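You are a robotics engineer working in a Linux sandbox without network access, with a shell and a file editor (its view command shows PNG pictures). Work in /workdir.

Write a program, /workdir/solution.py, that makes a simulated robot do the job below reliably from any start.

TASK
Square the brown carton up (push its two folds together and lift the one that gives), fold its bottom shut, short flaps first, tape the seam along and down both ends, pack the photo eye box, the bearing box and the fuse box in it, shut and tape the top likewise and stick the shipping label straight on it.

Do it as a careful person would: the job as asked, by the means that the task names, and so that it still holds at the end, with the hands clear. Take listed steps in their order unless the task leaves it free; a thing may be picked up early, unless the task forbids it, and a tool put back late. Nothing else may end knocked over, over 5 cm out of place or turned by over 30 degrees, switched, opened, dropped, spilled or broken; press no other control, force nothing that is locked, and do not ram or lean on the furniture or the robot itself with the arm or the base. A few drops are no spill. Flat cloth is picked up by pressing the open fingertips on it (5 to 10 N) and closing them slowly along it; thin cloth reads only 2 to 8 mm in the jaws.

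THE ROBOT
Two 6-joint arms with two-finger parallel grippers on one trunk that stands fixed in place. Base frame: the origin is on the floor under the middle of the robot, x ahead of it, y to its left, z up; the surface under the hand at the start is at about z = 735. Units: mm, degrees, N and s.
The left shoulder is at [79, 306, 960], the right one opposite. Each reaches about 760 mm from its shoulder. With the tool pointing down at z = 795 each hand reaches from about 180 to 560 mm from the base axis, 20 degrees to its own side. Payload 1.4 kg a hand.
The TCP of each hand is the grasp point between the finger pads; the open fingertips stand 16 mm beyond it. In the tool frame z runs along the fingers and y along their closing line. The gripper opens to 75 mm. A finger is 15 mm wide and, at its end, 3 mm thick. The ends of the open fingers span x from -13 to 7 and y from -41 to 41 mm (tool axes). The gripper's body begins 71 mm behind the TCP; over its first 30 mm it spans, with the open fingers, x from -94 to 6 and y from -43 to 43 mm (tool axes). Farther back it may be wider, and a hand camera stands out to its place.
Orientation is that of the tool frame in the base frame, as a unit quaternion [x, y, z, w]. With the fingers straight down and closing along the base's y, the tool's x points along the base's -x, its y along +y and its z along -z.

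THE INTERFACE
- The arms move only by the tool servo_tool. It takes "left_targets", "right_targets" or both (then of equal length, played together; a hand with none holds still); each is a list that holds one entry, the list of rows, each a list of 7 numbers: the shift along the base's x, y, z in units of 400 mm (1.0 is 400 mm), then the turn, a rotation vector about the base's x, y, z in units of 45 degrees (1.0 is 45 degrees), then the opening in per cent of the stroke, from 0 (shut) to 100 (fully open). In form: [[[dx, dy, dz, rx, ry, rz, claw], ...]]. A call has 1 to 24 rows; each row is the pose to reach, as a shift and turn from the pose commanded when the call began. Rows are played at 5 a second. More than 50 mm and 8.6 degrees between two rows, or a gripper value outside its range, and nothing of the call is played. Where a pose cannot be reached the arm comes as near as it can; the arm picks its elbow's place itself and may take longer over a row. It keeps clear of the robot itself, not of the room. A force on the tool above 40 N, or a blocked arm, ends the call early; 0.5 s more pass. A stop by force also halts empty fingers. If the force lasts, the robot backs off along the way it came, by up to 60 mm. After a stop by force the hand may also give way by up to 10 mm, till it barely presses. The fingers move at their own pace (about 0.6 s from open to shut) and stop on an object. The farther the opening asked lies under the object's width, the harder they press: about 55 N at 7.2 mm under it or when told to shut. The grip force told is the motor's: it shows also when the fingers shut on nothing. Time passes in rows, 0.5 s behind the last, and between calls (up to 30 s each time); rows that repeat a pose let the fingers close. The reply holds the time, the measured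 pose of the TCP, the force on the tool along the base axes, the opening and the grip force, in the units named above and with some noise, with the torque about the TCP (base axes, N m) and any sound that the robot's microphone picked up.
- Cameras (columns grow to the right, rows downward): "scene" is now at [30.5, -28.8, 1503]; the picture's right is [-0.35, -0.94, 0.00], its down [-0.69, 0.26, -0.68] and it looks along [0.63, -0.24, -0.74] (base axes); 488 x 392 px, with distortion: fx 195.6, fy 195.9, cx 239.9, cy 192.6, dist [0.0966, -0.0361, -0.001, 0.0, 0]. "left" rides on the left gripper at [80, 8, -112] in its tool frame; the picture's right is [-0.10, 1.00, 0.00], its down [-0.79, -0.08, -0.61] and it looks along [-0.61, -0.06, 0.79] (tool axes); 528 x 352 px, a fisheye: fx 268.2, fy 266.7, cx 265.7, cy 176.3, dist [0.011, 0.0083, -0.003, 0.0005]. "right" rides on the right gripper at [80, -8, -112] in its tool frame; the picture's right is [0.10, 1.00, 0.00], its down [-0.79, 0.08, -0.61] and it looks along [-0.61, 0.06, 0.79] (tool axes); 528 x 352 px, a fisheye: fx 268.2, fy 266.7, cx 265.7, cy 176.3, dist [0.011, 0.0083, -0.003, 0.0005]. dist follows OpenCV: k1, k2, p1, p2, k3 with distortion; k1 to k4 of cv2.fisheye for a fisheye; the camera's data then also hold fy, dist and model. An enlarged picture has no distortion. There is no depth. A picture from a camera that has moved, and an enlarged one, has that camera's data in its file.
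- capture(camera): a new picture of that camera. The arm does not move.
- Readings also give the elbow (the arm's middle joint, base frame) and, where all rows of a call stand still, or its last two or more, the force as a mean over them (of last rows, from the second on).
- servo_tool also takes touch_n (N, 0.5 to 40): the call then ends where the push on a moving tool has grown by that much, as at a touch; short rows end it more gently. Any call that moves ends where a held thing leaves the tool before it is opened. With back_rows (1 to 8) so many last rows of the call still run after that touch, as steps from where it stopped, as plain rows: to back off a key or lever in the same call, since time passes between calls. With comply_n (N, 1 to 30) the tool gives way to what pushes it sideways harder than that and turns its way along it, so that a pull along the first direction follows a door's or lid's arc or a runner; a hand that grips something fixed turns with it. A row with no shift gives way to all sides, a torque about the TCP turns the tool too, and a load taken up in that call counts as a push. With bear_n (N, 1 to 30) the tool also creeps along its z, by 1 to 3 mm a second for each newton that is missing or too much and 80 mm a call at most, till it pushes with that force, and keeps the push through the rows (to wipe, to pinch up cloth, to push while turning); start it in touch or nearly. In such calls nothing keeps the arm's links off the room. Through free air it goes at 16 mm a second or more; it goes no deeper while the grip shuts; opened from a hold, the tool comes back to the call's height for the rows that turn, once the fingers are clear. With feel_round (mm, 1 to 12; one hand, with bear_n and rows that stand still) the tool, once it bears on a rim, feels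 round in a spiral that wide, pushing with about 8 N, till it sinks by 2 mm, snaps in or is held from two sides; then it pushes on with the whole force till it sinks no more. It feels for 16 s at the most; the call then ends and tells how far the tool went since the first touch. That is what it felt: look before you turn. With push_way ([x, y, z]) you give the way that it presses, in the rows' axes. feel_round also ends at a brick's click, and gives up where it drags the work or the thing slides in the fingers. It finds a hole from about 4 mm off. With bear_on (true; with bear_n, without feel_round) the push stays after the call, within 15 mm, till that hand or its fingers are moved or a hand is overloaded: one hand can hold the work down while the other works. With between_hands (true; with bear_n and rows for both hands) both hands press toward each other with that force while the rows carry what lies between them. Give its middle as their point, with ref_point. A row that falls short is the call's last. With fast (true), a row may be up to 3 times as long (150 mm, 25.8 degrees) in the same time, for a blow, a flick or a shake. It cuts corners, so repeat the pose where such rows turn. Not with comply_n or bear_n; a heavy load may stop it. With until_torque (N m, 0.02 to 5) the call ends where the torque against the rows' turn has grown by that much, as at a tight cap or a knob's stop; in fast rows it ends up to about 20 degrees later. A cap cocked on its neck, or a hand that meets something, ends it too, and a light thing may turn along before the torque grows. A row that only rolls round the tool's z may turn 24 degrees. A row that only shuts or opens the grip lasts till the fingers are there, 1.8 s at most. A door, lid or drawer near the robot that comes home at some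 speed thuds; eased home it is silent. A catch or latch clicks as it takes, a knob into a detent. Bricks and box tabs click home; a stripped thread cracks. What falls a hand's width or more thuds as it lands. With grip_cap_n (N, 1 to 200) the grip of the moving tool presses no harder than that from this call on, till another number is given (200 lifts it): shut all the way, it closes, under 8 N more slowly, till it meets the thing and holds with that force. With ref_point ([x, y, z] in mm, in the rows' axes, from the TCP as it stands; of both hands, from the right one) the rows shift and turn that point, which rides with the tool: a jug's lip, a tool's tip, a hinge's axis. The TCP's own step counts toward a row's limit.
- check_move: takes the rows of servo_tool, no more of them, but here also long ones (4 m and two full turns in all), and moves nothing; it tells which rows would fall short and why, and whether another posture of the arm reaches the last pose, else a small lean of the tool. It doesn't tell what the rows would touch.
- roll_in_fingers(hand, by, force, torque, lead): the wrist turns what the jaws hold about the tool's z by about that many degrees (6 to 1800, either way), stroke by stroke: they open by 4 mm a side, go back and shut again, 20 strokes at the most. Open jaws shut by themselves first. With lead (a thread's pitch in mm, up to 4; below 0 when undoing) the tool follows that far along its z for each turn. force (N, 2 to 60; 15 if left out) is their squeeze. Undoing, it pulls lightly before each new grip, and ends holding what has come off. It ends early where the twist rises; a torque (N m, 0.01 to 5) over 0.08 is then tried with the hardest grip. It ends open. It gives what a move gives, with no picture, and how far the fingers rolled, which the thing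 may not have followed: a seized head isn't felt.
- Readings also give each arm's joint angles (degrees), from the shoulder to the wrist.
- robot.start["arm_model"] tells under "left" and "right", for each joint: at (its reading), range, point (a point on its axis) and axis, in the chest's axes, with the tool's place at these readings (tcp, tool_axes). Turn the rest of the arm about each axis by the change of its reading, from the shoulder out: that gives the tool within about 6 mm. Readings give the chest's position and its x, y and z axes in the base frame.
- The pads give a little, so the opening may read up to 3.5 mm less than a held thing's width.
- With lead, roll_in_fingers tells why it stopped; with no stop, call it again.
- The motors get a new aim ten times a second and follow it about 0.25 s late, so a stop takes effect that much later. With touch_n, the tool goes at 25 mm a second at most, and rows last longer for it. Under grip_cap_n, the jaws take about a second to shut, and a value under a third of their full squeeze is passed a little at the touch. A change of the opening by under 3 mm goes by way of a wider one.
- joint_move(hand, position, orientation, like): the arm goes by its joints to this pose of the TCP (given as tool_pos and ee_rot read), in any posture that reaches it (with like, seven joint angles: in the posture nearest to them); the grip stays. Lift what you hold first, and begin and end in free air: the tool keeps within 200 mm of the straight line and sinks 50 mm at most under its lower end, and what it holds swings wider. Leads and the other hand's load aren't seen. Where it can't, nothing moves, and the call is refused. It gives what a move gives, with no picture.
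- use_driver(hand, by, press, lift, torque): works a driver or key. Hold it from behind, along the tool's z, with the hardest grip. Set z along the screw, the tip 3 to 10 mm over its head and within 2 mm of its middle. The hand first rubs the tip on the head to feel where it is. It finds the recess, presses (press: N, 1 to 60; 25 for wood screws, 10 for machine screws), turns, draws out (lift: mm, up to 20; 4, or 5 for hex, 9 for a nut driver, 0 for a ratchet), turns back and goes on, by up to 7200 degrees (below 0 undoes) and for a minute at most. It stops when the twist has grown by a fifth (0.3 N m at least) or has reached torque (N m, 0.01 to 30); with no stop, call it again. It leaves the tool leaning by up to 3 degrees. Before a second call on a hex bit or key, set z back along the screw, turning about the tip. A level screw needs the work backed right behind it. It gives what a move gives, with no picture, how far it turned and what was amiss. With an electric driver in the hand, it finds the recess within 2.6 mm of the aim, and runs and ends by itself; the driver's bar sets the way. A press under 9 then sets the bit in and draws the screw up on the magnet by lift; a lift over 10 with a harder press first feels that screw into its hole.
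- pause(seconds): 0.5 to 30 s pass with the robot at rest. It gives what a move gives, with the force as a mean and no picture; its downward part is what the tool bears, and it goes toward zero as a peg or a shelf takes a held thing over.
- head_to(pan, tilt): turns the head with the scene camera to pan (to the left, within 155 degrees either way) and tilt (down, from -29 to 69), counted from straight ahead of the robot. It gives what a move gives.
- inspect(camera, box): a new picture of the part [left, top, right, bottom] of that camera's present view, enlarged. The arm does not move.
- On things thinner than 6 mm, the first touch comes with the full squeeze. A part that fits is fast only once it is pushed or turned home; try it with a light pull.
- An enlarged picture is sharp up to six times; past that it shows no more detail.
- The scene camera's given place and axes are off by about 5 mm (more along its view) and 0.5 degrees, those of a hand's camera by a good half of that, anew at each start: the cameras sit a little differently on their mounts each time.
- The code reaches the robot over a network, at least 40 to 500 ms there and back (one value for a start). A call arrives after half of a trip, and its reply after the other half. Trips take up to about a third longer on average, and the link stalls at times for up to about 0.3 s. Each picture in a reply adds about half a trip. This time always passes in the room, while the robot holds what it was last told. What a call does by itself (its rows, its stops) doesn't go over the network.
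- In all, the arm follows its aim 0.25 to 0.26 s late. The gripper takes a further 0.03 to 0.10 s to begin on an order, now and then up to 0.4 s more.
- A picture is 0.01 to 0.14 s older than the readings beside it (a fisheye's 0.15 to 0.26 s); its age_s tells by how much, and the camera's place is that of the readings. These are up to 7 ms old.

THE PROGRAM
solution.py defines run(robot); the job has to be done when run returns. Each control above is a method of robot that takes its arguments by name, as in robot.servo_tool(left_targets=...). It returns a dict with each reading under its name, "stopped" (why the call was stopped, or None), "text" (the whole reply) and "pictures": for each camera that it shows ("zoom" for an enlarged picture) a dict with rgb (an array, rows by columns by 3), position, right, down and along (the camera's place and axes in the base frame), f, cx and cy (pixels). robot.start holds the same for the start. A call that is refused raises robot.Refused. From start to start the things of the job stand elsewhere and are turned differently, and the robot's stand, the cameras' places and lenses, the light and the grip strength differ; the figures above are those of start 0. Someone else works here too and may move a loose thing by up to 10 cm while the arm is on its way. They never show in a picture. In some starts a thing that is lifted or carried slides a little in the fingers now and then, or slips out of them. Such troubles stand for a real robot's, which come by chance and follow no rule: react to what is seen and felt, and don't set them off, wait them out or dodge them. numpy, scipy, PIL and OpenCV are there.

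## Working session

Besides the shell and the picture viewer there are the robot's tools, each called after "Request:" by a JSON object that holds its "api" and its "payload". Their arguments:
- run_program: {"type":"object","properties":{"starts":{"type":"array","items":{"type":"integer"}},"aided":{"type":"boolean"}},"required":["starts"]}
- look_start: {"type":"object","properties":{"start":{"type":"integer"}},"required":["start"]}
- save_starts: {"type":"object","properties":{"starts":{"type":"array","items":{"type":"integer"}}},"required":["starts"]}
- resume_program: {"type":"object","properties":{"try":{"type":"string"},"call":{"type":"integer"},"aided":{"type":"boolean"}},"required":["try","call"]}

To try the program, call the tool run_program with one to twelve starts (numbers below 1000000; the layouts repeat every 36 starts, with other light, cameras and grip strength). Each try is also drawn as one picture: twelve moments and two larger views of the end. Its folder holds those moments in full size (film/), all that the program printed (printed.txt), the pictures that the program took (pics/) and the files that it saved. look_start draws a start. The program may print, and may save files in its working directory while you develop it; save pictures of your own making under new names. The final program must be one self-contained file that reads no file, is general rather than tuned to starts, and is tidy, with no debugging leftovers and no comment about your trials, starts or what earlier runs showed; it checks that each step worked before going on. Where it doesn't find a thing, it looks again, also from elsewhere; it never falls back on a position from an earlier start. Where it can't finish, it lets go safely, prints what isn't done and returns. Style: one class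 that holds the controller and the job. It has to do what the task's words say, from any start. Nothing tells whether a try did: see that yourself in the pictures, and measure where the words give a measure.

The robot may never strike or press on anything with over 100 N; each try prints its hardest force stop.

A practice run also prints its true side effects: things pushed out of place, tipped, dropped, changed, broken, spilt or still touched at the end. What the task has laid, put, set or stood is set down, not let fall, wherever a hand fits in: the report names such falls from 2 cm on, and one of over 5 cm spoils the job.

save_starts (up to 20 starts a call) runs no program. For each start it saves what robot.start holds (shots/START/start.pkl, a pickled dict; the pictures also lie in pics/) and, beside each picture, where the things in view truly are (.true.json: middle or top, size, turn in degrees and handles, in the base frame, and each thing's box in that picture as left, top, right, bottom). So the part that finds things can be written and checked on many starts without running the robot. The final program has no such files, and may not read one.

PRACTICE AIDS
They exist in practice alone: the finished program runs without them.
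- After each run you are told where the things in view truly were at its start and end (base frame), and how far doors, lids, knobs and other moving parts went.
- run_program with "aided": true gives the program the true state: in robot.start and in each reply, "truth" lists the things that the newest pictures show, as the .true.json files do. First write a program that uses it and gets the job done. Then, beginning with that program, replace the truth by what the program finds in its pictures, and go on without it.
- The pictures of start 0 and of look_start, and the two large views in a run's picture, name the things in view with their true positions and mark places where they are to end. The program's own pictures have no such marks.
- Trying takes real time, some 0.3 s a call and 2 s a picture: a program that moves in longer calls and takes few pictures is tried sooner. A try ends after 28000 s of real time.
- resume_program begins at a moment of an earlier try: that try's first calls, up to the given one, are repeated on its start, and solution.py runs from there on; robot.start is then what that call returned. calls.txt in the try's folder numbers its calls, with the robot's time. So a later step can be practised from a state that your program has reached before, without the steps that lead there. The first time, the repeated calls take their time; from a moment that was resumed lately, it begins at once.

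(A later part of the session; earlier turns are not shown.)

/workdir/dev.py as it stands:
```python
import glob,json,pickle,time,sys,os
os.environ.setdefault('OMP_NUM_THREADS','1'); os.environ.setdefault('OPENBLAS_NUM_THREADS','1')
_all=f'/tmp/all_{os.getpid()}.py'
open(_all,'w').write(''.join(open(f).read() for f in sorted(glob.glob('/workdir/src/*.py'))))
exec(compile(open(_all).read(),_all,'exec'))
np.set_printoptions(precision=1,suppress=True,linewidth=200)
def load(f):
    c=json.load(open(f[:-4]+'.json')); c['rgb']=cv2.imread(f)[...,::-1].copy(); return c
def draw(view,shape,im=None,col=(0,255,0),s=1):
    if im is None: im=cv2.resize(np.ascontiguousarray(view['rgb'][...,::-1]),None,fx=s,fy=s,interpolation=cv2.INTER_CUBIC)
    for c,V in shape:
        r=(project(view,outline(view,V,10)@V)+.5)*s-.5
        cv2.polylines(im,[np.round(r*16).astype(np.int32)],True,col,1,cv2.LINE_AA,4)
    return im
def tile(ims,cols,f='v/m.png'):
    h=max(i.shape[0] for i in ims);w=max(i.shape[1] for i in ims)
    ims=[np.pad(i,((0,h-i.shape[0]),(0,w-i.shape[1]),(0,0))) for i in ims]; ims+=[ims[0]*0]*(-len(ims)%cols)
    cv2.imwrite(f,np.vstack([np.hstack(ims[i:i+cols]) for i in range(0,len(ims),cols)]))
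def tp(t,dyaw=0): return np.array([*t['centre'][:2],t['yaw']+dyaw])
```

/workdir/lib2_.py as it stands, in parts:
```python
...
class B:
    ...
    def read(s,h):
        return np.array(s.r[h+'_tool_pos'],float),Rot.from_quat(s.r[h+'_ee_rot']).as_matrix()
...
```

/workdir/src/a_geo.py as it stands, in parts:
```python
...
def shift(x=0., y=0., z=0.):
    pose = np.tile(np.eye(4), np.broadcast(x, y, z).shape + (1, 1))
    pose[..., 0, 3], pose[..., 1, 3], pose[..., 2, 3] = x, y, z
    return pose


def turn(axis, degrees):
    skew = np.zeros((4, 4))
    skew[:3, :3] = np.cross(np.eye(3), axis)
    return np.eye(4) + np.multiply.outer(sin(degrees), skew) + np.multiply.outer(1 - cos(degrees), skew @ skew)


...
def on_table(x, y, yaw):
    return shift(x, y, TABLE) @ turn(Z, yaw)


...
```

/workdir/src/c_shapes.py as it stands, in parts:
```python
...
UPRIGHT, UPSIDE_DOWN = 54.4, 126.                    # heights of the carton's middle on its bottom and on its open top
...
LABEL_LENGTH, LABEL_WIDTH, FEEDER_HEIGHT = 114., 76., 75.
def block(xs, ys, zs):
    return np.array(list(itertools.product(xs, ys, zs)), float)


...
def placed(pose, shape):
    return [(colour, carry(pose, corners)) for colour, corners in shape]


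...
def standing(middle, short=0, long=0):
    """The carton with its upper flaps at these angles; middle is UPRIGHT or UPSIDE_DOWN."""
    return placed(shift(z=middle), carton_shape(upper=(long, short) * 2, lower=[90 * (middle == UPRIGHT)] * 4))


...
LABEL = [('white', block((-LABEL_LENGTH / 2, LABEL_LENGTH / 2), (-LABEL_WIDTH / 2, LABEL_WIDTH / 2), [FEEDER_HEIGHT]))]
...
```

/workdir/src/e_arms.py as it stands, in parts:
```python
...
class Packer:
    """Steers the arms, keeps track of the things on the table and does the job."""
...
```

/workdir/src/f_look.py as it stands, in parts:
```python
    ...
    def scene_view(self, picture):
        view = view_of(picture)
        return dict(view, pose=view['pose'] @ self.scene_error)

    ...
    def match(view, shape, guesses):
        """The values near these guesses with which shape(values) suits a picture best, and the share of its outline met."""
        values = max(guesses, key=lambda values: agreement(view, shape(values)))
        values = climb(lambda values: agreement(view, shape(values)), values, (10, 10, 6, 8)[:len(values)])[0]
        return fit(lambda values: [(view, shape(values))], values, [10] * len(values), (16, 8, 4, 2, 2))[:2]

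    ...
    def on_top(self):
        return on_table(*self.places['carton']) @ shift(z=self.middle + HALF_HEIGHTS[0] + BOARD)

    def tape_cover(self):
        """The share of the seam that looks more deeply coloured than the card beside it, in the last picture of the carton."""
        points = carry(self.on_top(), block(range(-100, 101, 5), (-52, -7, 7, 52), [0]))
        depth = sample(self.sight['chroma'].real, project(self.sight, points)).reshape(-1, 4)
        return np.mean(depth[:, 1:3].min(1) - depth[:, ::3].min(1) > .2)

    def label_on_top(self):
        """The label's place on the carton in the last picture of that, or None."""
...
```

```bash
cd /workdir && ls runs/039_start30/*.pkl runs/039_start28/*.pkl runs/039_start25/*.pkl | tr '\n' ' '; cat > t.py <<'EOF'
exec(open('dev.py').read())
import re as _re
ims=[]
for run_,pic,mid in (('039_start30','423_zoom',UPRIGHT),('039_start30','448_zoom',UPRIGHT),('039_start28','438_zoom',UPRIGHT),('039_start25','441_zoom',UPRIGHT)):
    sts=sorted(glob.glob(f'runs/{run_}/state_*.pkl'),key=lambda f:int(_re.findall(r'_(\d+)\.pkl',f)[0]))
    class U(pickle.Unpickler):
        def find_class(s,m,n):
            return globals()[n] if n in globals() and m not in ('numpy','builtins') and not m.startswith('numpy') else super().find_class(m,n)
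    k,st=U(open(sts[-1],'rb')).load()
    j=Packer.__new__(Packer); j.__dict__.update(st); j.middle=mid
    v=j.scene_view(load(f'runs/{run_}/pics/{pic}.png'))
    sh=standing(mid,90,90)
    g=j.places['carton']+block(range(-60,61,30),range(-60,61,30),(-90,-60,-30,0,30,60))
    pl,share=j.match(v,lambda p:placed(on_table(*p),sh),g)
    j.places['carton']=pl; j.sight=v
    t=time.time(); lab=j.label_on_top()
    print(run_,pic,k,pl,share,'cover',j.tape_cover(),'label',lab,time.time()-t)
    im=draw(v,placed(on_table(*pl),sh),s=1.5)
    if lab is not None: im=draw(v,placed(j.on_top()@shift(*lab[:2],-FEEDER_HEIGHT)@turn(Z,lab[2]),LABEL),im,(0,0,255),1.5)
    ims.append(im)
tile(ims,2)
EOF
python t.py
```

```text
runs/039_start25/state_0.pkl runs/039_start25/state_12.pkl runs/039_start25/state_142.pkl runs/039_start25/state_152.pkl runs/039_start25/state_161.pkl runs/039_start25/state_222.pkl runs/039_start25/state_238.pkl runs/039_start25/state_239.pkl runs/039_start25/state_253.pkl runs/039_start25/state_269.pkl runs/039_start25/state_285.pkl runs/039_start25/state_305.pkl runs/039_start25/state_375.pkl runs/039_start25/state_382.pkl runs/039_start25/state_72.pkl runs/039_start28/state_0.pkl runs/039_start28/state_108.pkl runs/039_start28/state_117.pkl runs/039_start28/state_133.pkl runs/039_start28/state_194.pkl runs/039_start28/state_210.pkl runs/039_start28/state_211.pkl runs/039_start28/state_222.pkl runs/039_start28/state_236.pkl runs/039_start28/state_253.pkl runs/039_start28/state_269.pkl runs/039_start28/state_288.pkl runs/039_start28/state_29.pkl runs/039_start28/state_382.pkl runs/039_start28/state_389.pkl runs/039_start28/state_88.pkl runs/039_start30/state_0.pkl runs/039_start30/state_13.pkl runs/039_start30/state_139.pkl runs/039_start30/state_149.pkl runs/039_start30/state_160.pkl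 runs/039_start30/state_216.pkl runs/039_start30/state_235.pkl runs/039_start30/state_244.pkl runs/039_start30/state_258.pkl runs/039_start30/state_273.pkl runs/039_start30/state_288.pkl runs/039_start30/state_308.pkl runs/039_start30/state_370.pkl runs/039_start30/state_73.pkl 039_start30 423_zoom 13 [ 451.1 -164.3    0.7] 0.568904593639576 cover 1.0 label None 0.047492027282714844
039_start30 448_zoom 13 [ 449.7 -164.6    0.4] 0.3851132686084142 cover 0.0 label [ 1.5 30.9  0.4] 0.04926729202270508
039_start28 438_zoom 12 [414.8 -84.4  15.3] 0.5992217898832685 cover 1.0 label None 0.04846000671386719
039_start25 441_zoom 12 [394.9 -74.9  14.2] 0.4674922600619195 cover 1.0 label None 0.05026698112487793
```

View /workdir/v/m.png

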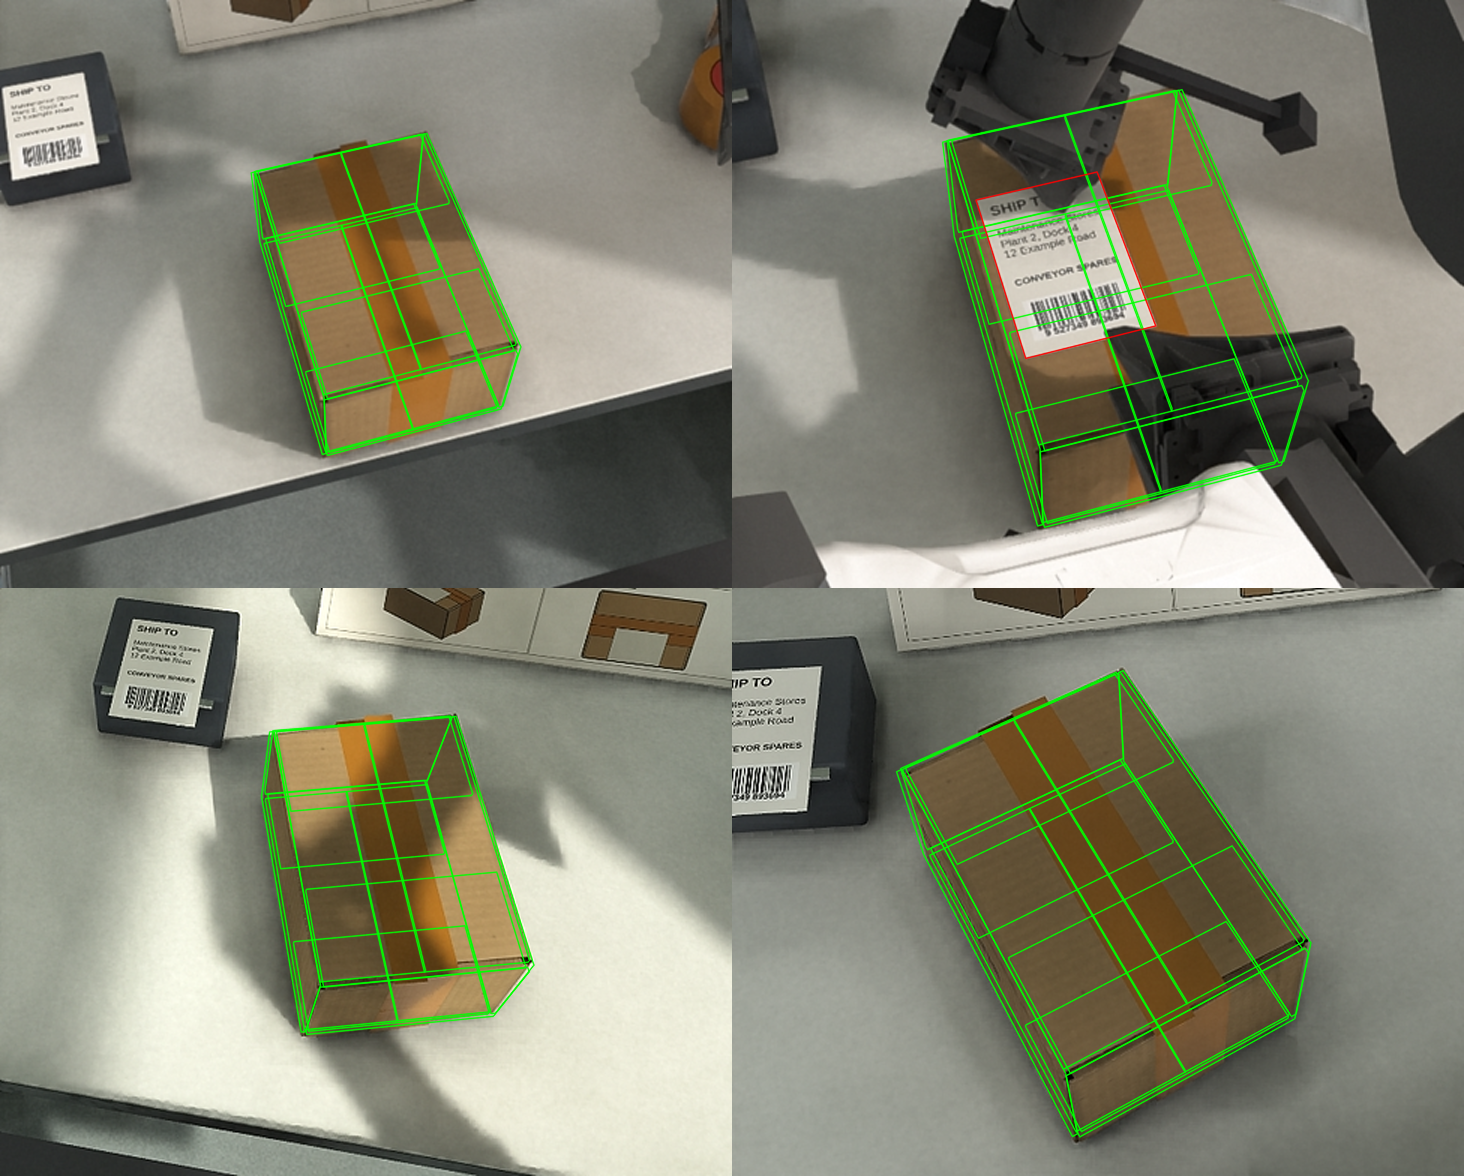

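Request:
{"api": "run_program", "payload": {"starts": [28,30,25,3,12,11,19,27,4,8,16,34], "aided": true}}

```text
start 28: the program ran to its end; ended at 666 s after 266 calls; force stops 0; side effects: none; picture: runs/040_start28/film.png
truly, at the start (base frame, mm): brown carton middle [411.0, -125.0, 737.0], turned -90.0 degrees; photo eye box middle [493.0, 99.0, 754.0], turned -95.0 degrees; brown carton inside top [366.0, -125.0, 813.0], turned -90.0 degrees; bearing box middle [540.0, 239.0, 750.0], turned 59.0 degrees; fuse box middle [364.0, 247.0, 748.0], turned 115.0 degrees; shipping label middle [586.0, 125.0, 810.0], turned -90.0 degrees; brown carton left bottom flap middle [326.0, -90.0, 743.0], turned to 0.0 degrees (shut 90.0, open 0.0); brown carton front bottom flap middle [322.0, -125.0, 737.0], turned to 0.0 degrees (shut 90.0, open 0.0); brown carton left wall middle [411.0, -90.0, 743.0], turned to 2.0 degrees (shut 90.0, open 0.0); brown carton back bottom flap middle [322.0, -275.0, 746.0], turned to 0.0 degrees (shut 90.0, open 0.0); brown carton left top flap middle [496.0, -90.0, 743.0], turned to 0.0 degrees (shut 90.0, open 0.0); brown carton back wall middle [411.0, -275.0, 746.0], turned to 178.0 degrees (shut 90.0, open 0.0); brown carton front top flap middle [500.0, -125.0, 737.0], turned to 0.0 degrees (shut 90.0, open 0.0); brown carton back top flap middle [500.0, -275.0, 746.0], turned to 0.0 degrees (shut 90.0, open 0.0); label feeder middle [612.0, 125.0, 772.0], turned -90.0 degrees
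truly, at the end (base frame, mm): brown carton middle [375.0, 69.0, 861.0], turned -177.0 degrees; photo eye box middle [447.0, 308.0, 754.0], turned 82.0 degrees; brown carton inside top [378.0, -7.0, 906.0], turned -177.0 degrees; bearing box middle [540.0, 239.0, 750.0], turned 59.0 degrees; fuse box middle [364.0, 247.0, 748.0], turned 115.0 degrees; shipping label middle [586.0, 125.0, 810.0], turned -90.0 degrees
truly, parts that move: brown carton left bottom flap turns from 90 (shut) to 0 (open) degrees: 0 at the start, 0 to 154.4 on the way, 93.3 at the end; brown carton front bottom flap turns from 90 (shut) to 0 (open) degrees: 0 at the start, -1.3 to 90.4 on the way, 53.2 at the end; brown carton left wall turns from 90 (shut) to 0 (open) degrees: 2 at the start, 2 to 135 on the way, 89.6 at the end; brown carton back bottom flap turns from 90 (shut) to 0 (open) degrees: 0 at the start, -11.8 to 10.8 on the way, 4.7 at the end; brown carton left top flap turns from 90 (shut) to 0 (open) degrees: 0 at the start, 0 to 3.9 on the way, 1.1 at the end; brown carton back wall turns from 90 (shut) to 0 (open) degrees: 178 at the start, 45 to 178 on the way, 90.4 at the end; brown carton front top flap turns from 90 (shut) to 0 (open) degrees: 0 at the start, -0.6 to 7.1 on the way, 1.6 at the end; brown carton back top flap turns from 90 (shut) to 0 (open) degrees: 0 at the start, -4.4 to 5.1 on the way, 1.3 at the end
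Stopped: a pose was out of reach. Not done: fold the long flaps and tape the seam of the bottom; lay it on end; set it upright; bring it within reach; pack the photo eye box; pack the bearing box; pack the fuse box; fold the short flaps of the top; fold the long flaps and tape the seam of the top; lay the label on; press the label on

start 30: the program ran to its end; ended at 822 s after 272 calls; force stops 0; side effects: none; picture: runs/040_start30/film.png
truly, at the start (base frame, mm): brown carton middle [511.0, -175.0, 737.0], turned -90.0 degrees; photo eye box middle [393.0, 127.0, 754.0], turned -2.0 degrees; brown carton inside top [466.0, -175.0, 813.0], turned -90.0 degrees; bearing box middle [473.0, 216.0, 750.0], turned -81.0 degrees; fuse box middle [506.0, 34.0, 748.0], turned -103.0 degrees; shipping label middle [686.0, 75.0, 810.0], turned -90.0 degrees; brown carton left bottom flap middle [426.0, -140.0, 743.0], turned to 0.0 degrees (shut 90.0, open 0.0); brown carton front bottom flap middle [422.0, -175.0, 737.0], turned to 0.0 degrees (shut 90.0, open 0.0); brown carton left wall middle [511.0, -140.0, 743.0], turned to 2.0 degrees (shut 90.0, open 0.0); brown carton back bottom flap middle [422.0, -325.0, 746.0], turned to 0.0 degrees (shut 90.0, open 0.0); brown carton back wall middle [511.0, -325.0, 746.0], turned to 178.0 degrees (shut 90.0, open 0.0); brown carton left top flap middle [596.0, -140.0, 743.0], turned to 0.0 degrees (shut 90.0, open 0.0); brown carton front top flap middle [600.0, -175.0, 737.0], turned to 0.0 degrees (shut 90.0, open 0.0); brown carton back top flap middle [600.0, -325.0, 746.0], turned to 0.0 degrees (shut 90.0, open 0.0)
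truly, at the end (base frame, mm): brown carton middle [419.0, -168.0, 861.0], turned -178.0 degrees; photo eye box middle [393.0, 127.0, 754.0], turned -2.0 degrees; brown carton inside top [422.0, -244.0, 906.0], turned -178.0 degrees; fuse box middle [586.0, 216.0, 748.0], turned -54.0 degrees; shipping label middle [686.0, 75.0, 810.0], turned -90.0 degrees; brown carton right wall middle [313.0, -249.0, 861.0], turned to 92.3 degrees (shut 90.0, open 0.0); brown carton right bottom flap middle [351.0, -246.0, 907.0], turned to 92.6 degrees (shut 90.0, open 0.0); brown carton back bottom flap middle [430.0, -290.0, 935.0], turned to 53.3 degrees (shut 90.0, open 0.0)
truly, parts that move: brown carton left bottom flap turns from 90 (shut) to 0 (open) degrees: 0 at the start, 0 to 155.3 on the way, 92.3 at the end; brown carton front bottom flap turns from 90 (shut) to 0 (open) degrees: 0 at the start, -4.4 to 2.6 on the way, 1.4 at the end; brown carton left wall turns from 90 (shut) to 0 (open) degrees: 2 at the start, 2 to 135 on the way, 92.3 at the end; brown carton back bottom flap turns from 90 (shut) to 0 (open) degrees: 0 at the start, 0 to 90.4 on the way, 53.3 at the end; brown carton back wall turns from 90 (shut) to 0 (open) degrees: 178 at the start, 45 to 178 on the way, 87.7 at the end; brown carton left top flap turns from 90 (shut) to 0 (open) degrees: 0 at the start, 0 to 0 on the way, -0 at the end; brown carton front top flap turns from 90 (shut) to 0 (open) degrees: 0 at the start, -5.2 to 2.9 on the way, 1.4 at the end; brown carton back top flap turns from 90 (shut) to 0 (open) degrees: 0 at the start, -1.3 to 10 on the way, -1.3 at the end
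Stopped: the carton does not go where it is needed. Not done: fold the long flaps and tape the seam of the bottom; lay it on end; set it upright; bring it within reach; pack the photo eye box; pack the bearing box; pack the fuse box; fold the short flaps of the top; fold the long flaps and tape the seam of the top; lay the label on; press the label on

start 25: the program ran to its end; ended at 1206 s after 461 calls; force stops 0; side effects: none; picture: runs/040_start25/film.png
truly, at the start (base frame, mm): brown carton middle [337.0, -215.0, 737.0], turned -75.0 degrees; photo eye box middle [271.0, -4.0, 754.0], turned -93.0 degrees; brown carton inside top [294.0, -227.0, 813.0], turned -75.0 degrees; bearing box middle [435.0, -9.0, 750.0], turned -81.0 degrees; fuse box middle [394.0, 181.0, 748.0], turned -23.0 degrees; shipping label middle [562.0, 113.0, 810.0], turned -102.0 degrees; brown carton left wall middle [328.0, -181.0, 743.0], turned to 2.0 degrees (shut 90.0, open 0.0); brown carton left bottom flap middle [246.0, -203.0, 743.0], turned to 0.0 degrees (shut 90.0, open 0.0); brown carton front bottom flap middle [251.0, -238.0, 737.0], turned to 0.0 degrees (shut 90.0, open 0.0); brown carton left top flap middle [410.0, -159.0, 743.0], turned to 0.0 degrees (shut 90.0, open 0.0); brown carton back wall middle [375.0, -360.0, 746.0], turned to 178.0 degrees (shut 90.0, open 0.0); brown carton front top flap middle [423.0, -192.0, 737.0], turned to 0.0 degrees (shut 90.0, open 0.0); brown carton back bottom flap middle [289.0, -383.0, 746.0], turned to 0.0 degrees (shut 90.0, open 0.0); brown carton back top flap middle [461.0, -337.0, 746.0], turned to 0.0 degrees (shut 90.0, open 0.0); red tape gun middle [442.0, -557.0, 764.0], turned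 15.0 degrees; label feeder middle [587.0, 108.0, 772.0], turned -102.0 degrees
truly, at the end (base frame, mm): brown carton middle [384.0, 19.0, 787.0], turned 15.0 degrees; fuse box middle [450.0, -76.0, 755.0], turned 15.0 degrees; shipping label middle [562.0, 113.0, 810.0], turned -102.0 degrees
truly, parts that move: brown carton left wall turns from 90 (shut) to 0 (open) degrees: 2 at the start, 2 to 135 on the way, 87.8 at the end; brown carton left bottom flap turns from 90 (shut) to 0 (open) degrees: 0 at the start, 0 to 153.2 on the way, 89.7 at the end; brown carton front bottom flap turns from 90 (shut) to 0 (open) degrees: 0 at the start, -0.3 to 90.4 on the way, 90 at the end; brown carton left top flap turns from 90 (shut) to 0 (open) degrees: 0 at the start, -1.4 to 155.9 on the way, 90.6 at the end; brown carton back wall turns from 90 (shut) to 0 (open) degrees: 178 at the start, 45 to 178 on the way, 92.2 at the end; brown carton front top flap turns from 90 (shut) to 0 (open) degrees: 0 at the start, -2.6 to 90.4 on the way, 90.3 at the end; brown carton back bottom flap turns from 90 (shut) to 0 (open) degrees: 0 at the start, 0 to 90.6 on the way, 90 at the end; brown carton back top flap turns from 90 (shut) to 0 (open) degrees: 0 at the start, -1 to 90.4 on the way, 90.1 at the end
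Stopped: the carton does not go where it is needed. Not done: fold the long flaps and tape the seam of the top; lay the label on; press the label on

start 3: the program ran to its end; ended at 1428 s after 540 calls; force stops 0; side effects: none; picture: runs/040_start3/film.png
truly, at the start (base frame, mm): brown carton middle [487.0, -222.0, 737.0], turned -78.0 degrees; photo eye box middle [314.0, -3.0, 754.0], turned -90.0 degrees; brown carton inside top [443.0, -231.0, 813.0], turned -78.0 degrees; bearing box middle [404.0, -13.0, 750.0], turned -138.0 degrees; fuse box middle [547.0, 15.0, 748.0], turned 91.0 degrees; shipping label middle [638.0, -34.0, 810.0], turned -92.0 degrees; brown carton left bottom flap middle [397.0, -205.0, 743.0], turned to 0.0 degrees (shut 90.0, open 0.0); brown carton front bottom flap middle [400.0, -240.0, 737.0], turned to 0.0 degrees (shut 90.0, open 0.0); brown carton left wall middle [480.0, -188.0, 743.0], turned to 2.0 degrees (shut 90.0, open 0.0); brown carton back bottom flap middle [430.0, -387.0, 746.0], turned to 0.0 degrees (shut 90.0, open 0.0); brown carton back wall middle [517.0, -369.0, 746.0], turned to 178.0 degrees (shut 90.0, open 0.0); brown carton left top flap middle [563.0, -171.0, 743.0], turned to 0.0 degrees (shut 90.0, open 0.0); brown carton front top flap middle [574.0, -204.0, 737.0], turned to 0.0 degrees (shut 90.0, open 0.0); label feeder middle [664.0, -35.0, 772.0], turned -92.0 degrees; brown carton back top flap middle [604.0, -351.0, 746.0], turned to 0.0 degrees (shut 90.0, open 0.0)
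truly, at the end (base frame, mm): brown carton middle [501.0, -98.0, 787.0], turned -12.0 degrees; fuse box middle [506.0, -210.0, 754.0], turned 168.0 degrees; shipping label middle [638.0, -34.0, 810.0], turned -92.0 degrees
truly, parts that move: brown carton left bottom flap turns from 90 (shut) to 0 (open) degrees: 0 at the start, 0 to 154 on the way, 89.7 at the end; brown carton front bottom flap turns from 90 (shut) to 0 (open) degrees: 0 at the start, -0.2 to 90.4 on the way, 90 at the end; brown carton left wall turns from 90 (shut) to 0 (open) degrees: 2 at the start, 2 to 135 on the way, 87.4 at the end; brown carton back bottom flap turns from 90 (shut) to 0 (open) degrees: 0 at the start, -0.4 to 90.4 on the way, 90 at the end; brown carton back wall turns from 90 (shut) to 0 (open) degrees: 178 at the start, 45 to 178 on the way, 92.6 at the end; brown carton left top flap turns from 90 (shut) to 0 (open) degrees: 0 at the start, -1.5 to 155.4 on the way, 93.7 at the end; brown carton front top flap turns from 90 (shut) to 0 (open) degrees: 0 at the start, -1.1 to 90.4 on the way, 78.8 at the end; brown carton back top flap turns from 90 (shut) to 0 (open) degrees: 0 at the start, -8.4 to 90.4 on the way, 78.8 at the end
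Stopped: the carton does not go where it is needed. Not done: fold the long flaps and tape the seam of the top; lay the label on; press the label on

start 12: the program ran to its end; ended at 839 s after 287 calls; force stops 0; side effects: none; picture: runs/040_start12/film.png
truly, at the start (base frame, mm): brown carton middle [414.0, -122.0, 737.0], turned -64.0 degrees; photo eye box middle [414.0, 97.0, 754.0], turned 81.0 degrees; brown carton inside top [374.0, -142.0, 813.0], turned -64.0 degrees; bearing box middle [511.0, 66.0, 750.0], turned 27.0 degrees; fuse box middle [587.0, 240.0, 748.0], turned -88.0 degrees; shipping label middle [624.0, 86.0, 810.0], turned -107.0 degrees; brown carton left bottom flap middle [322.0, -128.0, 743.0], turned to 0.0 degrees (shut 90.0, open 0.0); brown carton front bottom flap middle [334.0, -162.0, 737.0], turned to 0.0 degrees (shut 90.0, open 0.0); brown carton left wall middle [398.0, -91.0, 743.0], turned to 2.0 degrees (shut 90.0, open 0.0); brown carton left top flap middle [474.0, -53.0, 743.0], turned to 0.0 degrees (shut 90.0, open 0.0); brown carton back bottom flap middle [401.0, -296.0, 746.0], turned to 0.0 degrees (shut 90.0, open 0.0); brown carton front top flap middle [493.0, -83.0, 737.0], turned to 0.0 degrees (shut 90.0, open 0.0); brown carton back wall middle [480.0, -257.0, 746.0], turned to 178.0 degrees (shut 90.0, open 0.0); brown carton back top flap middle [560.0, -217.0, 746.0], turned to 0.0 degrees (shut 90.0, open 0.0); label feeder middle [649.0, 79.0, 772.0], turned -107.0 degrees
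truly, at the end (base frame, mm): brown carton middle [429.0, -199.0, 861.0], turned 3.0 degrees; photo eye box middle [405.0, 248.0, 754.0], turned 98.0 degrees; brown carton inside top [426.0, -123.0, 906.0], turned 3.0 degrees; bearing box middle [512.0, 70.0, 750.0], turned 26.0 degrees; fuse box middle [587.0, 240.0, 748.0], turned -88.0 degrees; shipping label middle [624.0, 86.0, 810.0], turned -107.0 degrees
truly, parts that move: brown carton left bottom flap turns from 90 (shut) to 0 (open) degrees: 0 at the start, 0 to 153.7 on the way, 93 at the end; brown carton front bottom flap turns from 90 (shut) to 0 (open) degrees: 0 at the start, -0.9 to 90.4 on the way, 90.3 at the end; brown carton left wall turns from 90 (shut) to 0 (open) degrees: 2 at the start, 2 to 135 on the way, 87.4 at the end; brown carton left top flap turns from 90 (shut) to 0 (open) degrees: 0 at the start, 0 to 2.5 on the way, 1.1 at the end; brown carton back bottom flap turns from 90 (shut) to 0 (open) degrees: 0 at the start, 0 to 90.4 on the way, 90.2 at the end; brown carton front top flap turns from 90 (shut) to 0 (open) degrees: 0 at the start, -0.2 to 3.5 on the way, 1.3 at the end; brown carton back wall turns from 90 (shut) to 0 (open) degrees: 178 at the start, 45 to 178 on the way, 92.6 at the end; brown carton back top flap turns from 90 (shut) to 0 (open) degrees: 0 at the start, -2.4 to 1.4 on the way, -0.3 at the end
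Stopped: a pose was out of reach. Not done: fold the long flaps and tape the seam of the bottom; lay it on end; set it upright; bring it within reach; pack the photo eye box; pack the bearing box; pack the fuse box; fold the short flaps of the top; fold the long flaps and tape the seam of the top; lay the label on; press the label on

start 11: the program ran to its end; ended at 277 s after 127 calls; force stops 0; side effects: none; picture: runs/040_start11/film.png
truly, at the start (base frame, mm): brown carton middle [370.0, -177.0, 737.0], turned -83.0 degrees; photo eye box middle [385.0, 137.0, 754.0], turned -153.0 degrees; brown carton inside top [325.0, -182.0, 813.0], turned -83.0 degrees; bearing box middle [571.0, -79.0, 750.0], turned -49.0 degrees; fuse box middle [414.0, 38.0, 748.0], turned 56.0 degrees; shipping label middle [564.0, 47.0, 810.0], turned -98.0 degrees; brown carton front bottom flap middle [282.0, -187.0, 737.0], turned to 0.0 degrees (shut 90.0, open 0.0); brown carton left bottom flap middle [281.0, -151.0, 743.0], turned to 0.0 degrees (shut 90.0, open 0.0); brown carton back bottom flap middle [299.0, -336.0, 746.0], turned to 0.0 degrees (shut 90.0, open 0.0); brown carton left wall middle [366.0, -142.0, 743.0], turned to 2.0 degrees (shut 90.0, open 0.0); brown carton back wall middle [387.0, -325.0, 746.0], turned to 178.0 degrees (shut 90.0, open 0.0); brown carton front top flap middle [458.0, -166.0, 737.0], turned to 0.0 degrees (shut 90.0, open 0.0); brown carton left top flap middle [450.0, -132.0, 743.0], turned to 0.0 degrees (shut 90.0, open 0.0); brown carton back top flap middle [475.0, -315.0, 746.0], turned to 0.0 degrees (shut 90.0, open 0.0)
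truly, at the end (base frame, mm): brown carton middle [391.0, -154.0, 737.0], turned -93.0 degrees; photo eye box middle [385.0, 137.0, 754.0], turned -153.0 degrees; brown carton inside top [347.0, -151.0, 813.0], turned -93.0 degrees; bearing box middle [571.0, -79.0, 750.0], turned -49.0 degrees; fuse box middle [414.0, 38.0, 748.0], turned 56.0 degrees; shipping label middle [564.0, 47.0, 810.0], turned -98.0 degrees; brown carton right bottom flap middle [295.0, -334.0, 739.0], turned to 0.0 degrees (shut 90.0, open 0.0); brown carton back bottom flap middle [294.0, -298.0, 746.0], turned to 0.0 degrees (shut 90.0, open 0.0)
truly, parts that move: brown carton front bottom flap turns from 90 (shut) to 0 (open) degrees: 0 at the start, 0 to 0 on the way, 0 at the end; brown carton left bottom flap turns from 90 (shut) to 0 (open) degrees: 0 at the start, 0 to 0 on the way, 0 at the end; brown carton back bottom flap turns from 90 (shut) to 0 (open) degrees: 0 at the start, 0 to 0 on the way, 0 at the end; brown carton left wall turns from 90 (shut) to 0 (open) degrees: 2 at the start, 2 to 2 on the way, 2 at the end; brown carton back wall turns from 90 (shut) to 0 (open) degrees: 178 at the start, 178 to 178 on the way, 178 at the end; brown carton front top flap turns from 90 (shut) to 0 (open) degrees: 0 at the start, 0 to 0.1 on the way, 0.1 at the end; brown carton left top flap turns from 90 (shut) to 0 (open) degrees: 0 at the start, 0 to 0 on the way, 0 at the end; brown carton back top flap turns from 90 (shut) to 0 (open) degrees: 0 at the start, 0 to 0 on the way, 0 at the end
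Stopped: stopped in row 14 (left hand): the arm was blocked (hand on something outside); the commanded pose is now the measured one. Not done: square the carton up; stand it bottom up; fold the short flaps of the bottom; fold the long flaps and tape the seam of the bottom; lay it on end; set it upright; bring it within reach; pack the photo eye box; pack the bearing box; pack the fuse box; fold the short flaps of the top; fold the long flaps and tape the seam of the top; lay the label on; press the label on

start 19: the program ran to its end; ended at 464 s after 180 calls; force stops 0; side effects: none; picture: runs/040_start19/film.png
truly, at the start (base frame, mm): brown carton middle [478.0, -260.0, 737.0], turned 13.0 degrees; photo eye box middle [410.0, 181.0, 754.0], turned 29.0 degrees; brown carton inside top [488.0, -304.0, 813.0], turned 13.0 degrees; bearing box middle [590.0, 278.0, 750.0], turned -66.0 degrees; fuse box middle [510.0, 47.0, 748.0], turned 91.0 degrees; shipping label middle [607.0, 51.0, 810.0], turned -104.0 degrees; brown carton left top flap middle [425.0, -185.0, 743.0], turned to 0.0 degrees (shut 90.0, open 0.0); brown carton left wall middle [444.0, -268.0, 743.0], turned to 2.0 degrees (shut 90.0, open 0.0); brown carton front top flap middle [458.0, -174.0, 737.0], turned to 0.0 degrees (shut 90.0, open 0.0); brown carton left bottom flap middle [463.0, -351.0, 743.0], turned to 0.0 degrees (shut 90.0, open 0.0); brown carton front bottom flap middle [498.0, -347.0, 737.0], turned to 0.0 degrees (shut 90.0, open 0.0); brown carton back top flap middle [604.0, -140.0, 746.0], turned to 0.0 degrees (shut 90.0, open 0.0); brown carton back wall middle [624.0, -227.0, 746.0], turned to 178.0 degrees (shut 90.0, open 0.0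); brown carton back bottom flap middle [644.0, -313.0, 746.0], turned to 0.0 degrees (shut 90.0, open 0.0); brown carton right top flap middle [639.0, -136.0, 739.0], turned to -0.0 degrees (shut 90.0, open 0.0)
truly, at the end (base frame, mm): brown carton middle [475.0, -147.0, 737.0], turned -95.0 degrees; photo eye box middle [410.0, 181.0, 754.0], turned 29.0 degrees; brown carton inside top [431.0, -143.0, 813.0], turned -95.0 degrees; bearing box middle [590.0, 278.0, 750.0], turned -66.0 degrees; fuse box middle [510.0, 47.0, 748.0], turned 91.0 degrees; shipping label middle [607.0, 51.0, 810.0], turned -104.0 degrees
truly, parts that move: brown carton left top flap turns from 90 (shut) to 0 (open) degrees: 0 at the start, 0 to 0.4 on the way, 0.3 at the end; brown carton left wall turns from 90 (shut) to 0 (open) degrees: 2 at the start, 2 to 2.1 on the way, 2 at the end; brown carton front top flap turns from 90 (shut) to 0 (open) degrees: 0 at the start, 0 to 0.1 on the way, 0.1 at the end; brown carton left bottom flap turns from 90 (shut) to 0 (open) degrees: 0 at the start, 0 to 0.4 on the way, 0.4 at the end; brown carton front bottom flap turns from 90 (shut) to 0 (open) degrees: 0 at the start, 0 to 0.1 on the way, 0 at the end; brown carton back top flap turns from 90 (shut) to 0 (open) degrees: 0 at the start, 0 to 0.5 on the way, 0.4 at the end; brown carton back wall turns from 90 (shut) to 0 (open) degrees: 178 at the start, 177.9 to 178 on the way, 178 at the end; brown carton back bottom flap turns from 90 (shut) to 0 (open) degrees: 0 at the start, 0 to 0.5 on the way, 0.4 at the end
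Stopped: stopped in row 15 (left hand): the arm was blocked; the commanded pose is now the measured one. Not done: square the carton up; stand it bottom up; fold the short flaps of the bottom; fold the long flaps and tape the seam of the bottom; lay it on end; set it upright; bring it within reach; pack the photo eye box; pack the bearing box; pack the fuse box; fold the short flaps of the top; fold the long flaps and tape the seam of the top; lay the label on; press the label on

start 27: the program ran to its end; ended at 608 s after 253 calls; force stops 3, the hardest at 40 N; side effects: none; picture: runs/040_start27/film.png
truly, at the start (base frame, mm): brown carton middle [432.0, -274.0, 737.0], turned -119.0 degrees; photo eye box middle [357.0, -40.0, 754.0], turned 31.0 degrees; brown carton inside top [393.0, -252.0, 813.0], turned -119.0 degrees; bearing box middle [600.0, -176.0, 750.0], turned -123.0 degrees; fuse box middle [335.0, 65.0, 748.0], turned -19.0 degrees; shipping label middle [463.0, 0.0, 810.0], turned -87.0 degrees; brown carton back bottom flap middle [281.0, -361.0, 746.0], turned to 0.0 degrees (shut 90.0, open 0.0); brown carton front bottom flap middle [354.0, -230.0, 737.0], turned to 0.0 degrees (shut 90.0, open 0.0); brown carton back wall middle [358.0, -404.0, 746.0], turned to 178.0 degrees (shut 90.0, open 0.0); brown carton left bottom flap middle [375.0, -201.0, 743.0], turned to 0.0 degrees (shut 90.0, open 0.0); brown carton left wall middle [449.0, -243.0, 743.0], turned to 2.0 degrees (shut 90.0, open 0.0); brown carton back top flap middle [436.0, -448.0, 746.0], turned to 0.0 degrees (shut 90.0, open 0.0); brown carton front top flap middle [509.0, -317.0, 737.0], turned to 0.0 degrees (shut 90.0, open 0.0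); brown carton left top flap middle [523.0, -285.0, 743.0], turned to 0.0 degrees (shut 90.0, open 0.0); label feeder middle [489.0, 2.0, 772.0], turned -87.0 degrees; red tape gun middle [411.0, -658.0, 764.0], turned -3.0 degrees
truly, at the end (base frame, mm): brown carton middle [388.0, -256.0, 861.0], turned -76.0 degrees; photo eye box middle [410.0, 157.0, 754.0], turned -111.0 degrees; brown carton inside top [463.0, -237.0, 906.0], turned -76.0 degrees; bearing box middle [598.0, -167.0, 750.0], turned -126.0 degrees; fuse box middle [335.0, 65.0, 748.0], turned -19.0 degrees; shipping label middle [464.0, 0.0, 810.0], turned -87.0 degrees; brown carton front bottom flap middle [389.0, -256.0, 950.0], turned to 1.5 degrees (shut 90.0, open 0.0); brown carton right bottom flap middle [482.0, -310.0, 907.0], turned to 92.1 degrees (shut 90.0, open 0.0); red tape gun middle [411.0, -658.0, 764.0], turned -3.0 degrees; brown carton right wall middle [491.0, -347.0, 861.0], turned to 88.4 degrees (shut 90.0, open 0.0)
truly, parts that move: brown carton back bottom flap turns from 90 (shut) to 0 (open) degrees: 0 at the start, -1.4 to 0 on the way, -1.4 at the end; brown carton front bottom flap turns from 90 (shut) to 0 (open) degrees: 0 at the start, -1.8 to 4.3 on the way, 1.5 at the end; brown carton back wall turns from 90 (shut) to 0 (open) degrees: 178 at the start, 45 to 178 on the way, 91.6 at the end; brown carton left bottom flap turns from 90 (shut) to 0 (open) degrees: 0 at the start, 0 to 151.1 on the way, 90.8 at the end; brown carton left wall turns from 90 (shut) to 0 (open) degrees: 2 at the start, 2 to 135 on the way, 88.4 at the end; brown carton back top flap turns from 90 (shut) to 0 (open) degrees: 0 at the start, -1.3 to 5.7 on the way,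 1.5 at the end; brown carton front top flap turns from 90 (shut) to 0 (open) degrees: 0 at the start, -1.9 to 1.7 on the way, 0.1 at the end; brown carton left top flap turns from 90 (shut) to 0 (open) degrees: 0 at the start, 0 to 5 on the way, 1.3 at the end
Stopped: stopped in row 15 (right hand): the force on the tool passed its limit at 40 N (the readings are from after the stop); the commanded pose is now the measured one. Not done: fold the long flaps and tape the seam of the bottom; lay it on end; set it upright; bring it within reach; pack the photo eye box; pack the bearing box; pack the fuse box; fold the short flaps of the top; fold the long flaps and tape the seam of the top; lay the label on; press the label on

start 4: the program ran to its end; ended at 368 s after 173 calls; force stops 0; side effects: none; picture: runs/040_start4/film.png
truly, at the start (base frame, mm): brown carton middle [483.0, -238.0, 737.0], turned -92.0 degrees; photo eye box middle [459.0, -36.0, 754.0], turned 130.0 degrees; brown carton inside top [438.0, -236.0, 813.0], turned -92.0 degrees; bearing box middle [617.0, 7.0, 750.0], turned -5.0 degrees; fuse box middle [641.0, 113.0, 748.0], turned 56.0 degrees; shipping label middle [745.0, -105.0, 810.0], turned -71.0 degrees; brown carton front bottom flap middle [394.0, -234.0, 737.0], turned to 0.0 degrees (shut 90.0, open 0.0); brown carton back bottom flap middle [388.0, -384.0, 746.0], turned to 0.0 degrees (shut 90.0, open 0.0); brown carton left bottom flap middle [399.0, -200.0, 743.0], turned to 0.0 degrees (shut 90.0, open 0.0); brown carton left wall middle [484.0, -203.0, 743.0], turned to 2.0 degrees (shut 90.0, open 0.0); brown carton back wall middle [477.0, -388.0, 746.0], turned to 178.0 degrees (shut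 90.0, open 0.0); brown carton front top flap middle [572.0, -241.0, 737.0], turned to 0.0 degrees (shut 90.0, open 0.0); brown carton left top flap middle [569.0, -206.0, 743.0], turned to 0.0 degrees (shut 90.0, open 0.0); brown carton back top flap middle [566.0, -391.0, 746.0], turned to 0.0 degrees (shut 90.0, open 0.0)
truly, at the end (base frame, mm): brown carton middle [436.0, -70.0, 861.0], turned -86.0 degrees; brown carton inside top [513.0, -65.0, 906.0], turned -86.0 degrees; bearing box middle [663.0, 225.0, 750.0], turned -36.0 degrees; fuse box middle [641.0, 113.0, 748.0], turned 56.0 degrees; shipping label middle [745.0, -105.0, 810.0], turned -71.0 degrees
truly, parts that move: brown carton front bottom flap turns from 90 (shut) to 0 (open) degrees: 0 at the start, -1.4 to 0.1 on the way, -1.4 at the end; brown carton back bottom flap turns from 90 (shut) to 0 (open) degrees: 0 at the start, -1.4 to 0 on the way, -1.4 at the end; brown carton left bottom flap turns from 90 (shut) to 0 (open) degrees: 0 at the start, 0 to 154.2 on the way, 92.9 at the end; brown carton left wall turns from 90 (shut) to 0 (open) degrees: 2 at the start, 2 to 135 on the way, 89.2 at the end; brown carton back wall turns from 90 (shut) to 0 (open) degrees: 178 at the start, 45 to 178 on the way, 90.8 at the end; brown carton front top flap turns from 90 (shut) to 0 (open) degrees: 0 at the start, -0.2 to 1.4 on the way, -0.1 at the end; brown carton left top flap turns from 90 (shut) to 0 (open) degrees: 0 at the start, 0 to 0 on the way, -0 at the end; brown carton back top flap turns from 90 (shut) to 0 (open) degrees: 0 at the start, 0 to 0 on the way, 0 at the end
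Stopped: the right hand has no way there. Not done: fold the long flaps and tape the seam of the bottom; lay it on end; set it upright; bring it within reach; pack the photo eye box; pack the bearing box; pack the fuse box; fold the short flaps of the top; fold the long flaps and tape the seam of the top; lay the label on; press the label on

start 8: the program ran to its end; ended at 830 s after 314 calls; force stops 0; side effects: none; picture: runs/040_start8/film.png
truly, at the start (base frame, mm): brown carton middle [326.0, -247.0, 737.0], turned -104.0 degrees; photo eye box middle [265.0, 48.0, 754.0], turned -20.0 degrees; brown carton inside top [283.0, -236.0, 813.0], turned -104.0 degrees; bearing box middle [407.0, 243.0, 750.0], turned 147.0 degrees; fuse box middle [385.0, 72.0, 748.0], turned 4.0 degrees; shipping label middle [557.0, 89.0, 810.0], turned -69.0 degrees; brown carton left wall middle [335.0, -213.0, 743.0], turned to 2.0 degrees (shut 90.0, open 0.0); brown carton left bottom flap middle [253.0, -192.0, 743.0], turned to 0.0 degrees (shut 90.0, open 0.0); brown carton left top flap middle [417.0, -235.0, 743.0], turned to 0.0 degrees (shut 90.0, open 0.0); brown carton front bottom flap middle [240.0, -225.0, 737.0], turned to 0.0 degrees (shut 90.0, open 0.0); brown carton front top flap middle [412.0, -270.0, 737.0], turned to 0.0 degrees (shut 90.0, open 0.0); brown carton back wall middle [289.0, -393.0, 746.0], turned to 178.0 degrees (shut 90.0, open 0.0); brown carton back bottom flap middle [203.0, -370.0, 746.0], turned to 0.0 degrees (shut 90.0, open 0.0); brown carton back top flap middle [375.0, -415.0, 746.0], turned to 0.0 degrees (shut 90.0, open 0.0); carton leaflet middle [656.0, -249.0, 868.0], turned -90.0 degrees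; red tape gun middle [451.0, -537.0, 764.0], turned 0.0 degrees
truly, at the end (base frame, mm): brown carton middle [388.0, -18.0, 861.0], turned -172.0 degrees; photo eye box middle [265.0, 59.0, 754.0], turned -13.0 degrees; brown carton inside top [398.0, -94.0, 906.0], turned -172.0 degrees; bearing box middle [407.0, 243.0, 750.0], turned 147.0 degrees; fuse box middle [297.0, 209.0, 748.0], turned -110.0 degrees; shipping label middle [557.0, 89.0, 810.0], turned -69.0 degrees
truly, parts that move: brown carton left wall turns from 90 (shut) to 0 (open) degrees: 2 at the start, 2 to 135 on the way, 87.9 at the end; brown carton left bottom flap turns from 90 (shut) to 0 (open) degrees: 0 at the start, 0 to 154.9 on the way, 94.1 at the end; brown carton left top flap turns from 90 (shut) to 0 (open) degrees: 0 at the start, 0 to 0.6 on the way, 0.5 at the end; brown carton front bottom flap turns from 90 (shut) to 0 (open) degrees: 0 at the start, -0.6 to 90.5 on the way, 90.4 at the end; brown carton front top flap turns from 90 (shut) to 0 (open) degrees: 0 at the start, -3 to 2 on the way, -0.2 at the end; brown carton back wall turns from 90 (shut) to 0 (open) degrees: 178 at the start, 45 to 178 on the way, 92.1 at the end; brown carton back bottom flap turns from 90 (shut) to 0 (open) degrees: 0 at the start, 0 to 90.5 on the way, 90.4 at the end; brown carton back top flap turns from 90 (shut) to 0 (open) degrees: 0 at the start, -0.8 to 2.2 on the way, 1.3 at the end
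Stopped: the carton does not go where it is needed. Not done: fold the long flaps and tape the seam of the bottom; lay it on end; set it upright; bring it within reach; pack the photo eye box; pack the bearing box; pack the fuse box; fold the short flaps of the top; fold the long flaps and tape the seam of the top; lay the label on; press the label on

start 16: the program ran to its end; ended at 836 s after 308 calls; force stops 0; side effects: none; picture: runs/040_start16/film.png
truly, at the start (base frame, mm): brown carton middle [361.0, -275.0, 737.0], turned -90.0 degrees; photo eye box middle [262.0, -6.0, 754.0], turned 115.0 degrees; brown carton inside top [316.0, -275.0, 813.0], turned -90.0 degrees; bearing box middle [524.0, -127.0, 750.0], turned 85.0 degrees; fuse box middle [412.0, 126.0, 748.0], turned -152.0 degrees; shipping label middle [536.0, -25.0, 810.0], turned -90.0 degrees; brown carton left bottom flap middle [276.0, -240.0, 743.0], turned to 0.0 degrees (shut 90.0, open 0.0); brown carton front bottom flap middle [272.0, -275.0, 737.0], turned to 0.0 degrees (shut 90.0, open 0.0); brown carton left wall middle [361.0, -240.0, 743.0], turned to 2.0 degrees (shut 90.0, open 0.0); brown carton back bottom flap middle [272.0, -425.0, 746.0], turned to 0.0 degrees (shut 90.0, open 0.0); brown carton left top flap middle [446.0, -240.0, 743.0], turned to 0.0 degrees (shut 90.0, open 0.0); brown carton front top flap middle [450.0, -275.0, 737.0], turned to 0.0 degrees (shut 90.0, open 0.0); brown carton back wall middle [361.0, -425.0, 746.0], turned to 178.0 degrees (shut 90.0, open 0.0); brown carton back top flap middle [450.0, -425.0, 746.0], turned to 0.0 degrees (shut 90.0, open 0.0); label feeder middle [562.0, -25.0, 772.0], turned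 -90.0 degrees
truly, at the end (base frame, mm): brown carton middle [431.0, -269.0, 861.0], turned -11.0 degrees; photo eye box middle [262.0, 2.0, 754.0], turned 115.0 degrees; brown carton inside top [446.0, -194.0, 906.0], turned -11.0 degrees; fuse box middle [412.0, 126.0, 748.0], turned -152.0 degrees; shipping label middle [536.0, -25.0, 810.0], turned -90.0 degrees
truly, parts that move: brown carton left bottom flap turns from 90 (shut) to 0 (open) degrees: 0 at the start, 0 to 153.4 on the way, 91.5 at the end; brown carton front bottom flap turns from 90 (shut) to 0 (open) degrees: 0 at the start, -0.4 to 90.4 on the way, 89.9 at the end; brown carton left wall turns from 90 (shut) to 0 (open) degrees: 2 at the start, 2 to 135 on the way, 87.4 at the end; brown carton back bottom flap turns from 90 (shut) to 0 (open) degrees: 0 at the start, 0 to 90.4 on the way, 90.3 at the end; brown carton left top flap turns from 90 (shut) to 0 (open) degrees: 0 at the start, 0 to 0.4 on the way, 0.3 at the end; brown carton front top flap turns from 90 (shut) to 0 (open) degrees: 0 at the start, -1 to 7.1 on the way, 1.9 at the end; brown carton back wall turns from 90 (shut) to 0 (open) degrees: 178 at the start, 45 to 178 on the way, 92.6 at the end; brown carton back top flap turns from 90 (shut) to 0 (open) degrees: 0 at the start, -6 to 2.7 on the way, -0.8 at the end
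Stopped: stopped in row 24 (left hand): the arm was blocked (hand on something outside); the commanded pose is now the measured one. Not done: fold the long flaps and tape the seam of the bottom; lay it on end; set it upright; bring it within reach; pack the photo eye box; pack the bearing box; pack the fuse box; fold the short flaps of the top; fold the long flaps and tape the seam of the top; lay the label on; press the label on

start 34: the program ran to its end; ended at 642 s after 243 calls; force stops 0; side effects: none; picture: runs/040_start34/film.png
truly, at the start (base frame, mm): photo eye box middle [428.0, -16.0, 754.0], turned 96.0 degrees; brown carton inside top [490.0, -225.0, 813.0], turned -105.0 degrees; bearing box middle [478.0, 148.0, 750.0], turned -20.0 degrees; fuse box middle [516.0, 15.0, 748.0], turned -83.0 degrees; shipping label middle [745.0, -81.0, 810.0], turned -57.0 degrees; brown carton back bottom flap middle [408.0, -358.0, 746.0], turned to 0.0 degrees (shut 90.0, open 0.0); brown carton front bottom flap middle [447.0, -213.0, 737.0], turned to 0.0 degrees (shut 90.0, open 0.0); brown carton left bottom flap middle [460.0, -180.0, 743.0], turned to 0.0 degrees (shut 90.0, open 0.0); brown carton right bottom flap middle [402.0, -393.0, 739.0], turned to -0.0 degrees (shut 90.0, open 0.0); brown carton back wall middle [494.0, -381.0, 746.0], turned to 178.0 degrees (shut 90.0, open 0.0); brown carton left wall middle [542.0, -203.0, 743.0], turned to 2.0 degrees (shut 90.0, open 0.0); brown carton back top flap middle [579.0, -405.0, 746.0], turned to 0.0 degrees (shut 90.0, open 0.0); brown carton left top flap middle [624.0, -225.0, 743.0], turned to 0.0 degrees (shut 90.0, open 0.0); brown carton front top flap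 middle [618.0, -260.0, 737.0], turned to 0.0 degrees (shut 90.0, open 0.0)
truly, at the end (base frame, mm): brown carton middle [447.0, -144.0, 861.0], turned -168.0 degrees; brown carton inside top [463.0, -219.0, 906.0], turned -168.0 degrees; bearing box middle [478.0, 148.0, 750.0], turned -20.0 degrees; fuse box middle [633.0, 166.0, 748.0], turned -18.0 degrees; shipping label middle [745.0, -81.0, 810.0], turned -57.0 degrees; brown carton right wall middle [350.0, -243.0, 861.0], turned to 87.5 degrees (shut 90.0, open 0.0); brown carton right bottom flap middle [388.0, -237.0, 906.0], turned to 92.7 degrees (shut 90.0, open 0.0)
truly, parts that move: brown carton back bottom flap turns from 90 (shut) to 0 (open) degrees: 0 at the start, -0.4 to 30.2 on the way, 15.6 at the end; brown carton front bottom flap turns from 90 (shut) to 0 (open) degrees: 0 at the start, -0.3 to 14.7 on the way, 1.4 at the end; brown carton left bottom flap turns from 90 (shut) to 0 (open) degrees: 0 at the start, 0 to 155.3 on the way, 89.4 at the end; brown carton right bottom flap turns from 90 (shut) to 0 (open) degrees: -0 at the start, -0 to 154.4 on the way, 92.7 at the end; brown carton back wall turns from 90 (shut) to 0 (open) degrees: 178 at the start, 45 to 178 on the way, 92.5 at the end; brown carton left wall turns from 90 (shut) to 0 (open) degrees: 2 at the start, 2 to 135 on the way, 87.5 at the end; brown carton back top flap turns from 90 (shut) to 0 (open) degrees: 0 at the start, -1.4 to 1.5 on the way, -0.1 at the end; brown carton left top flap turns from 90 (shut) to 0 (open) degrees: 0 at the start, 0 to 0 on the way, -0 at the end
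Stopped: the flap is not in the fingers. Not done: fold the long flaps and tape the seam of the bottom; lay it on end; set it upright; bring it within reach; pack the photo eye box; pack the bearing box; pack the fuse box; fold the short flaps of the top; fold the long flaps and tape the seam of the top; lay the label on; press the label on
```

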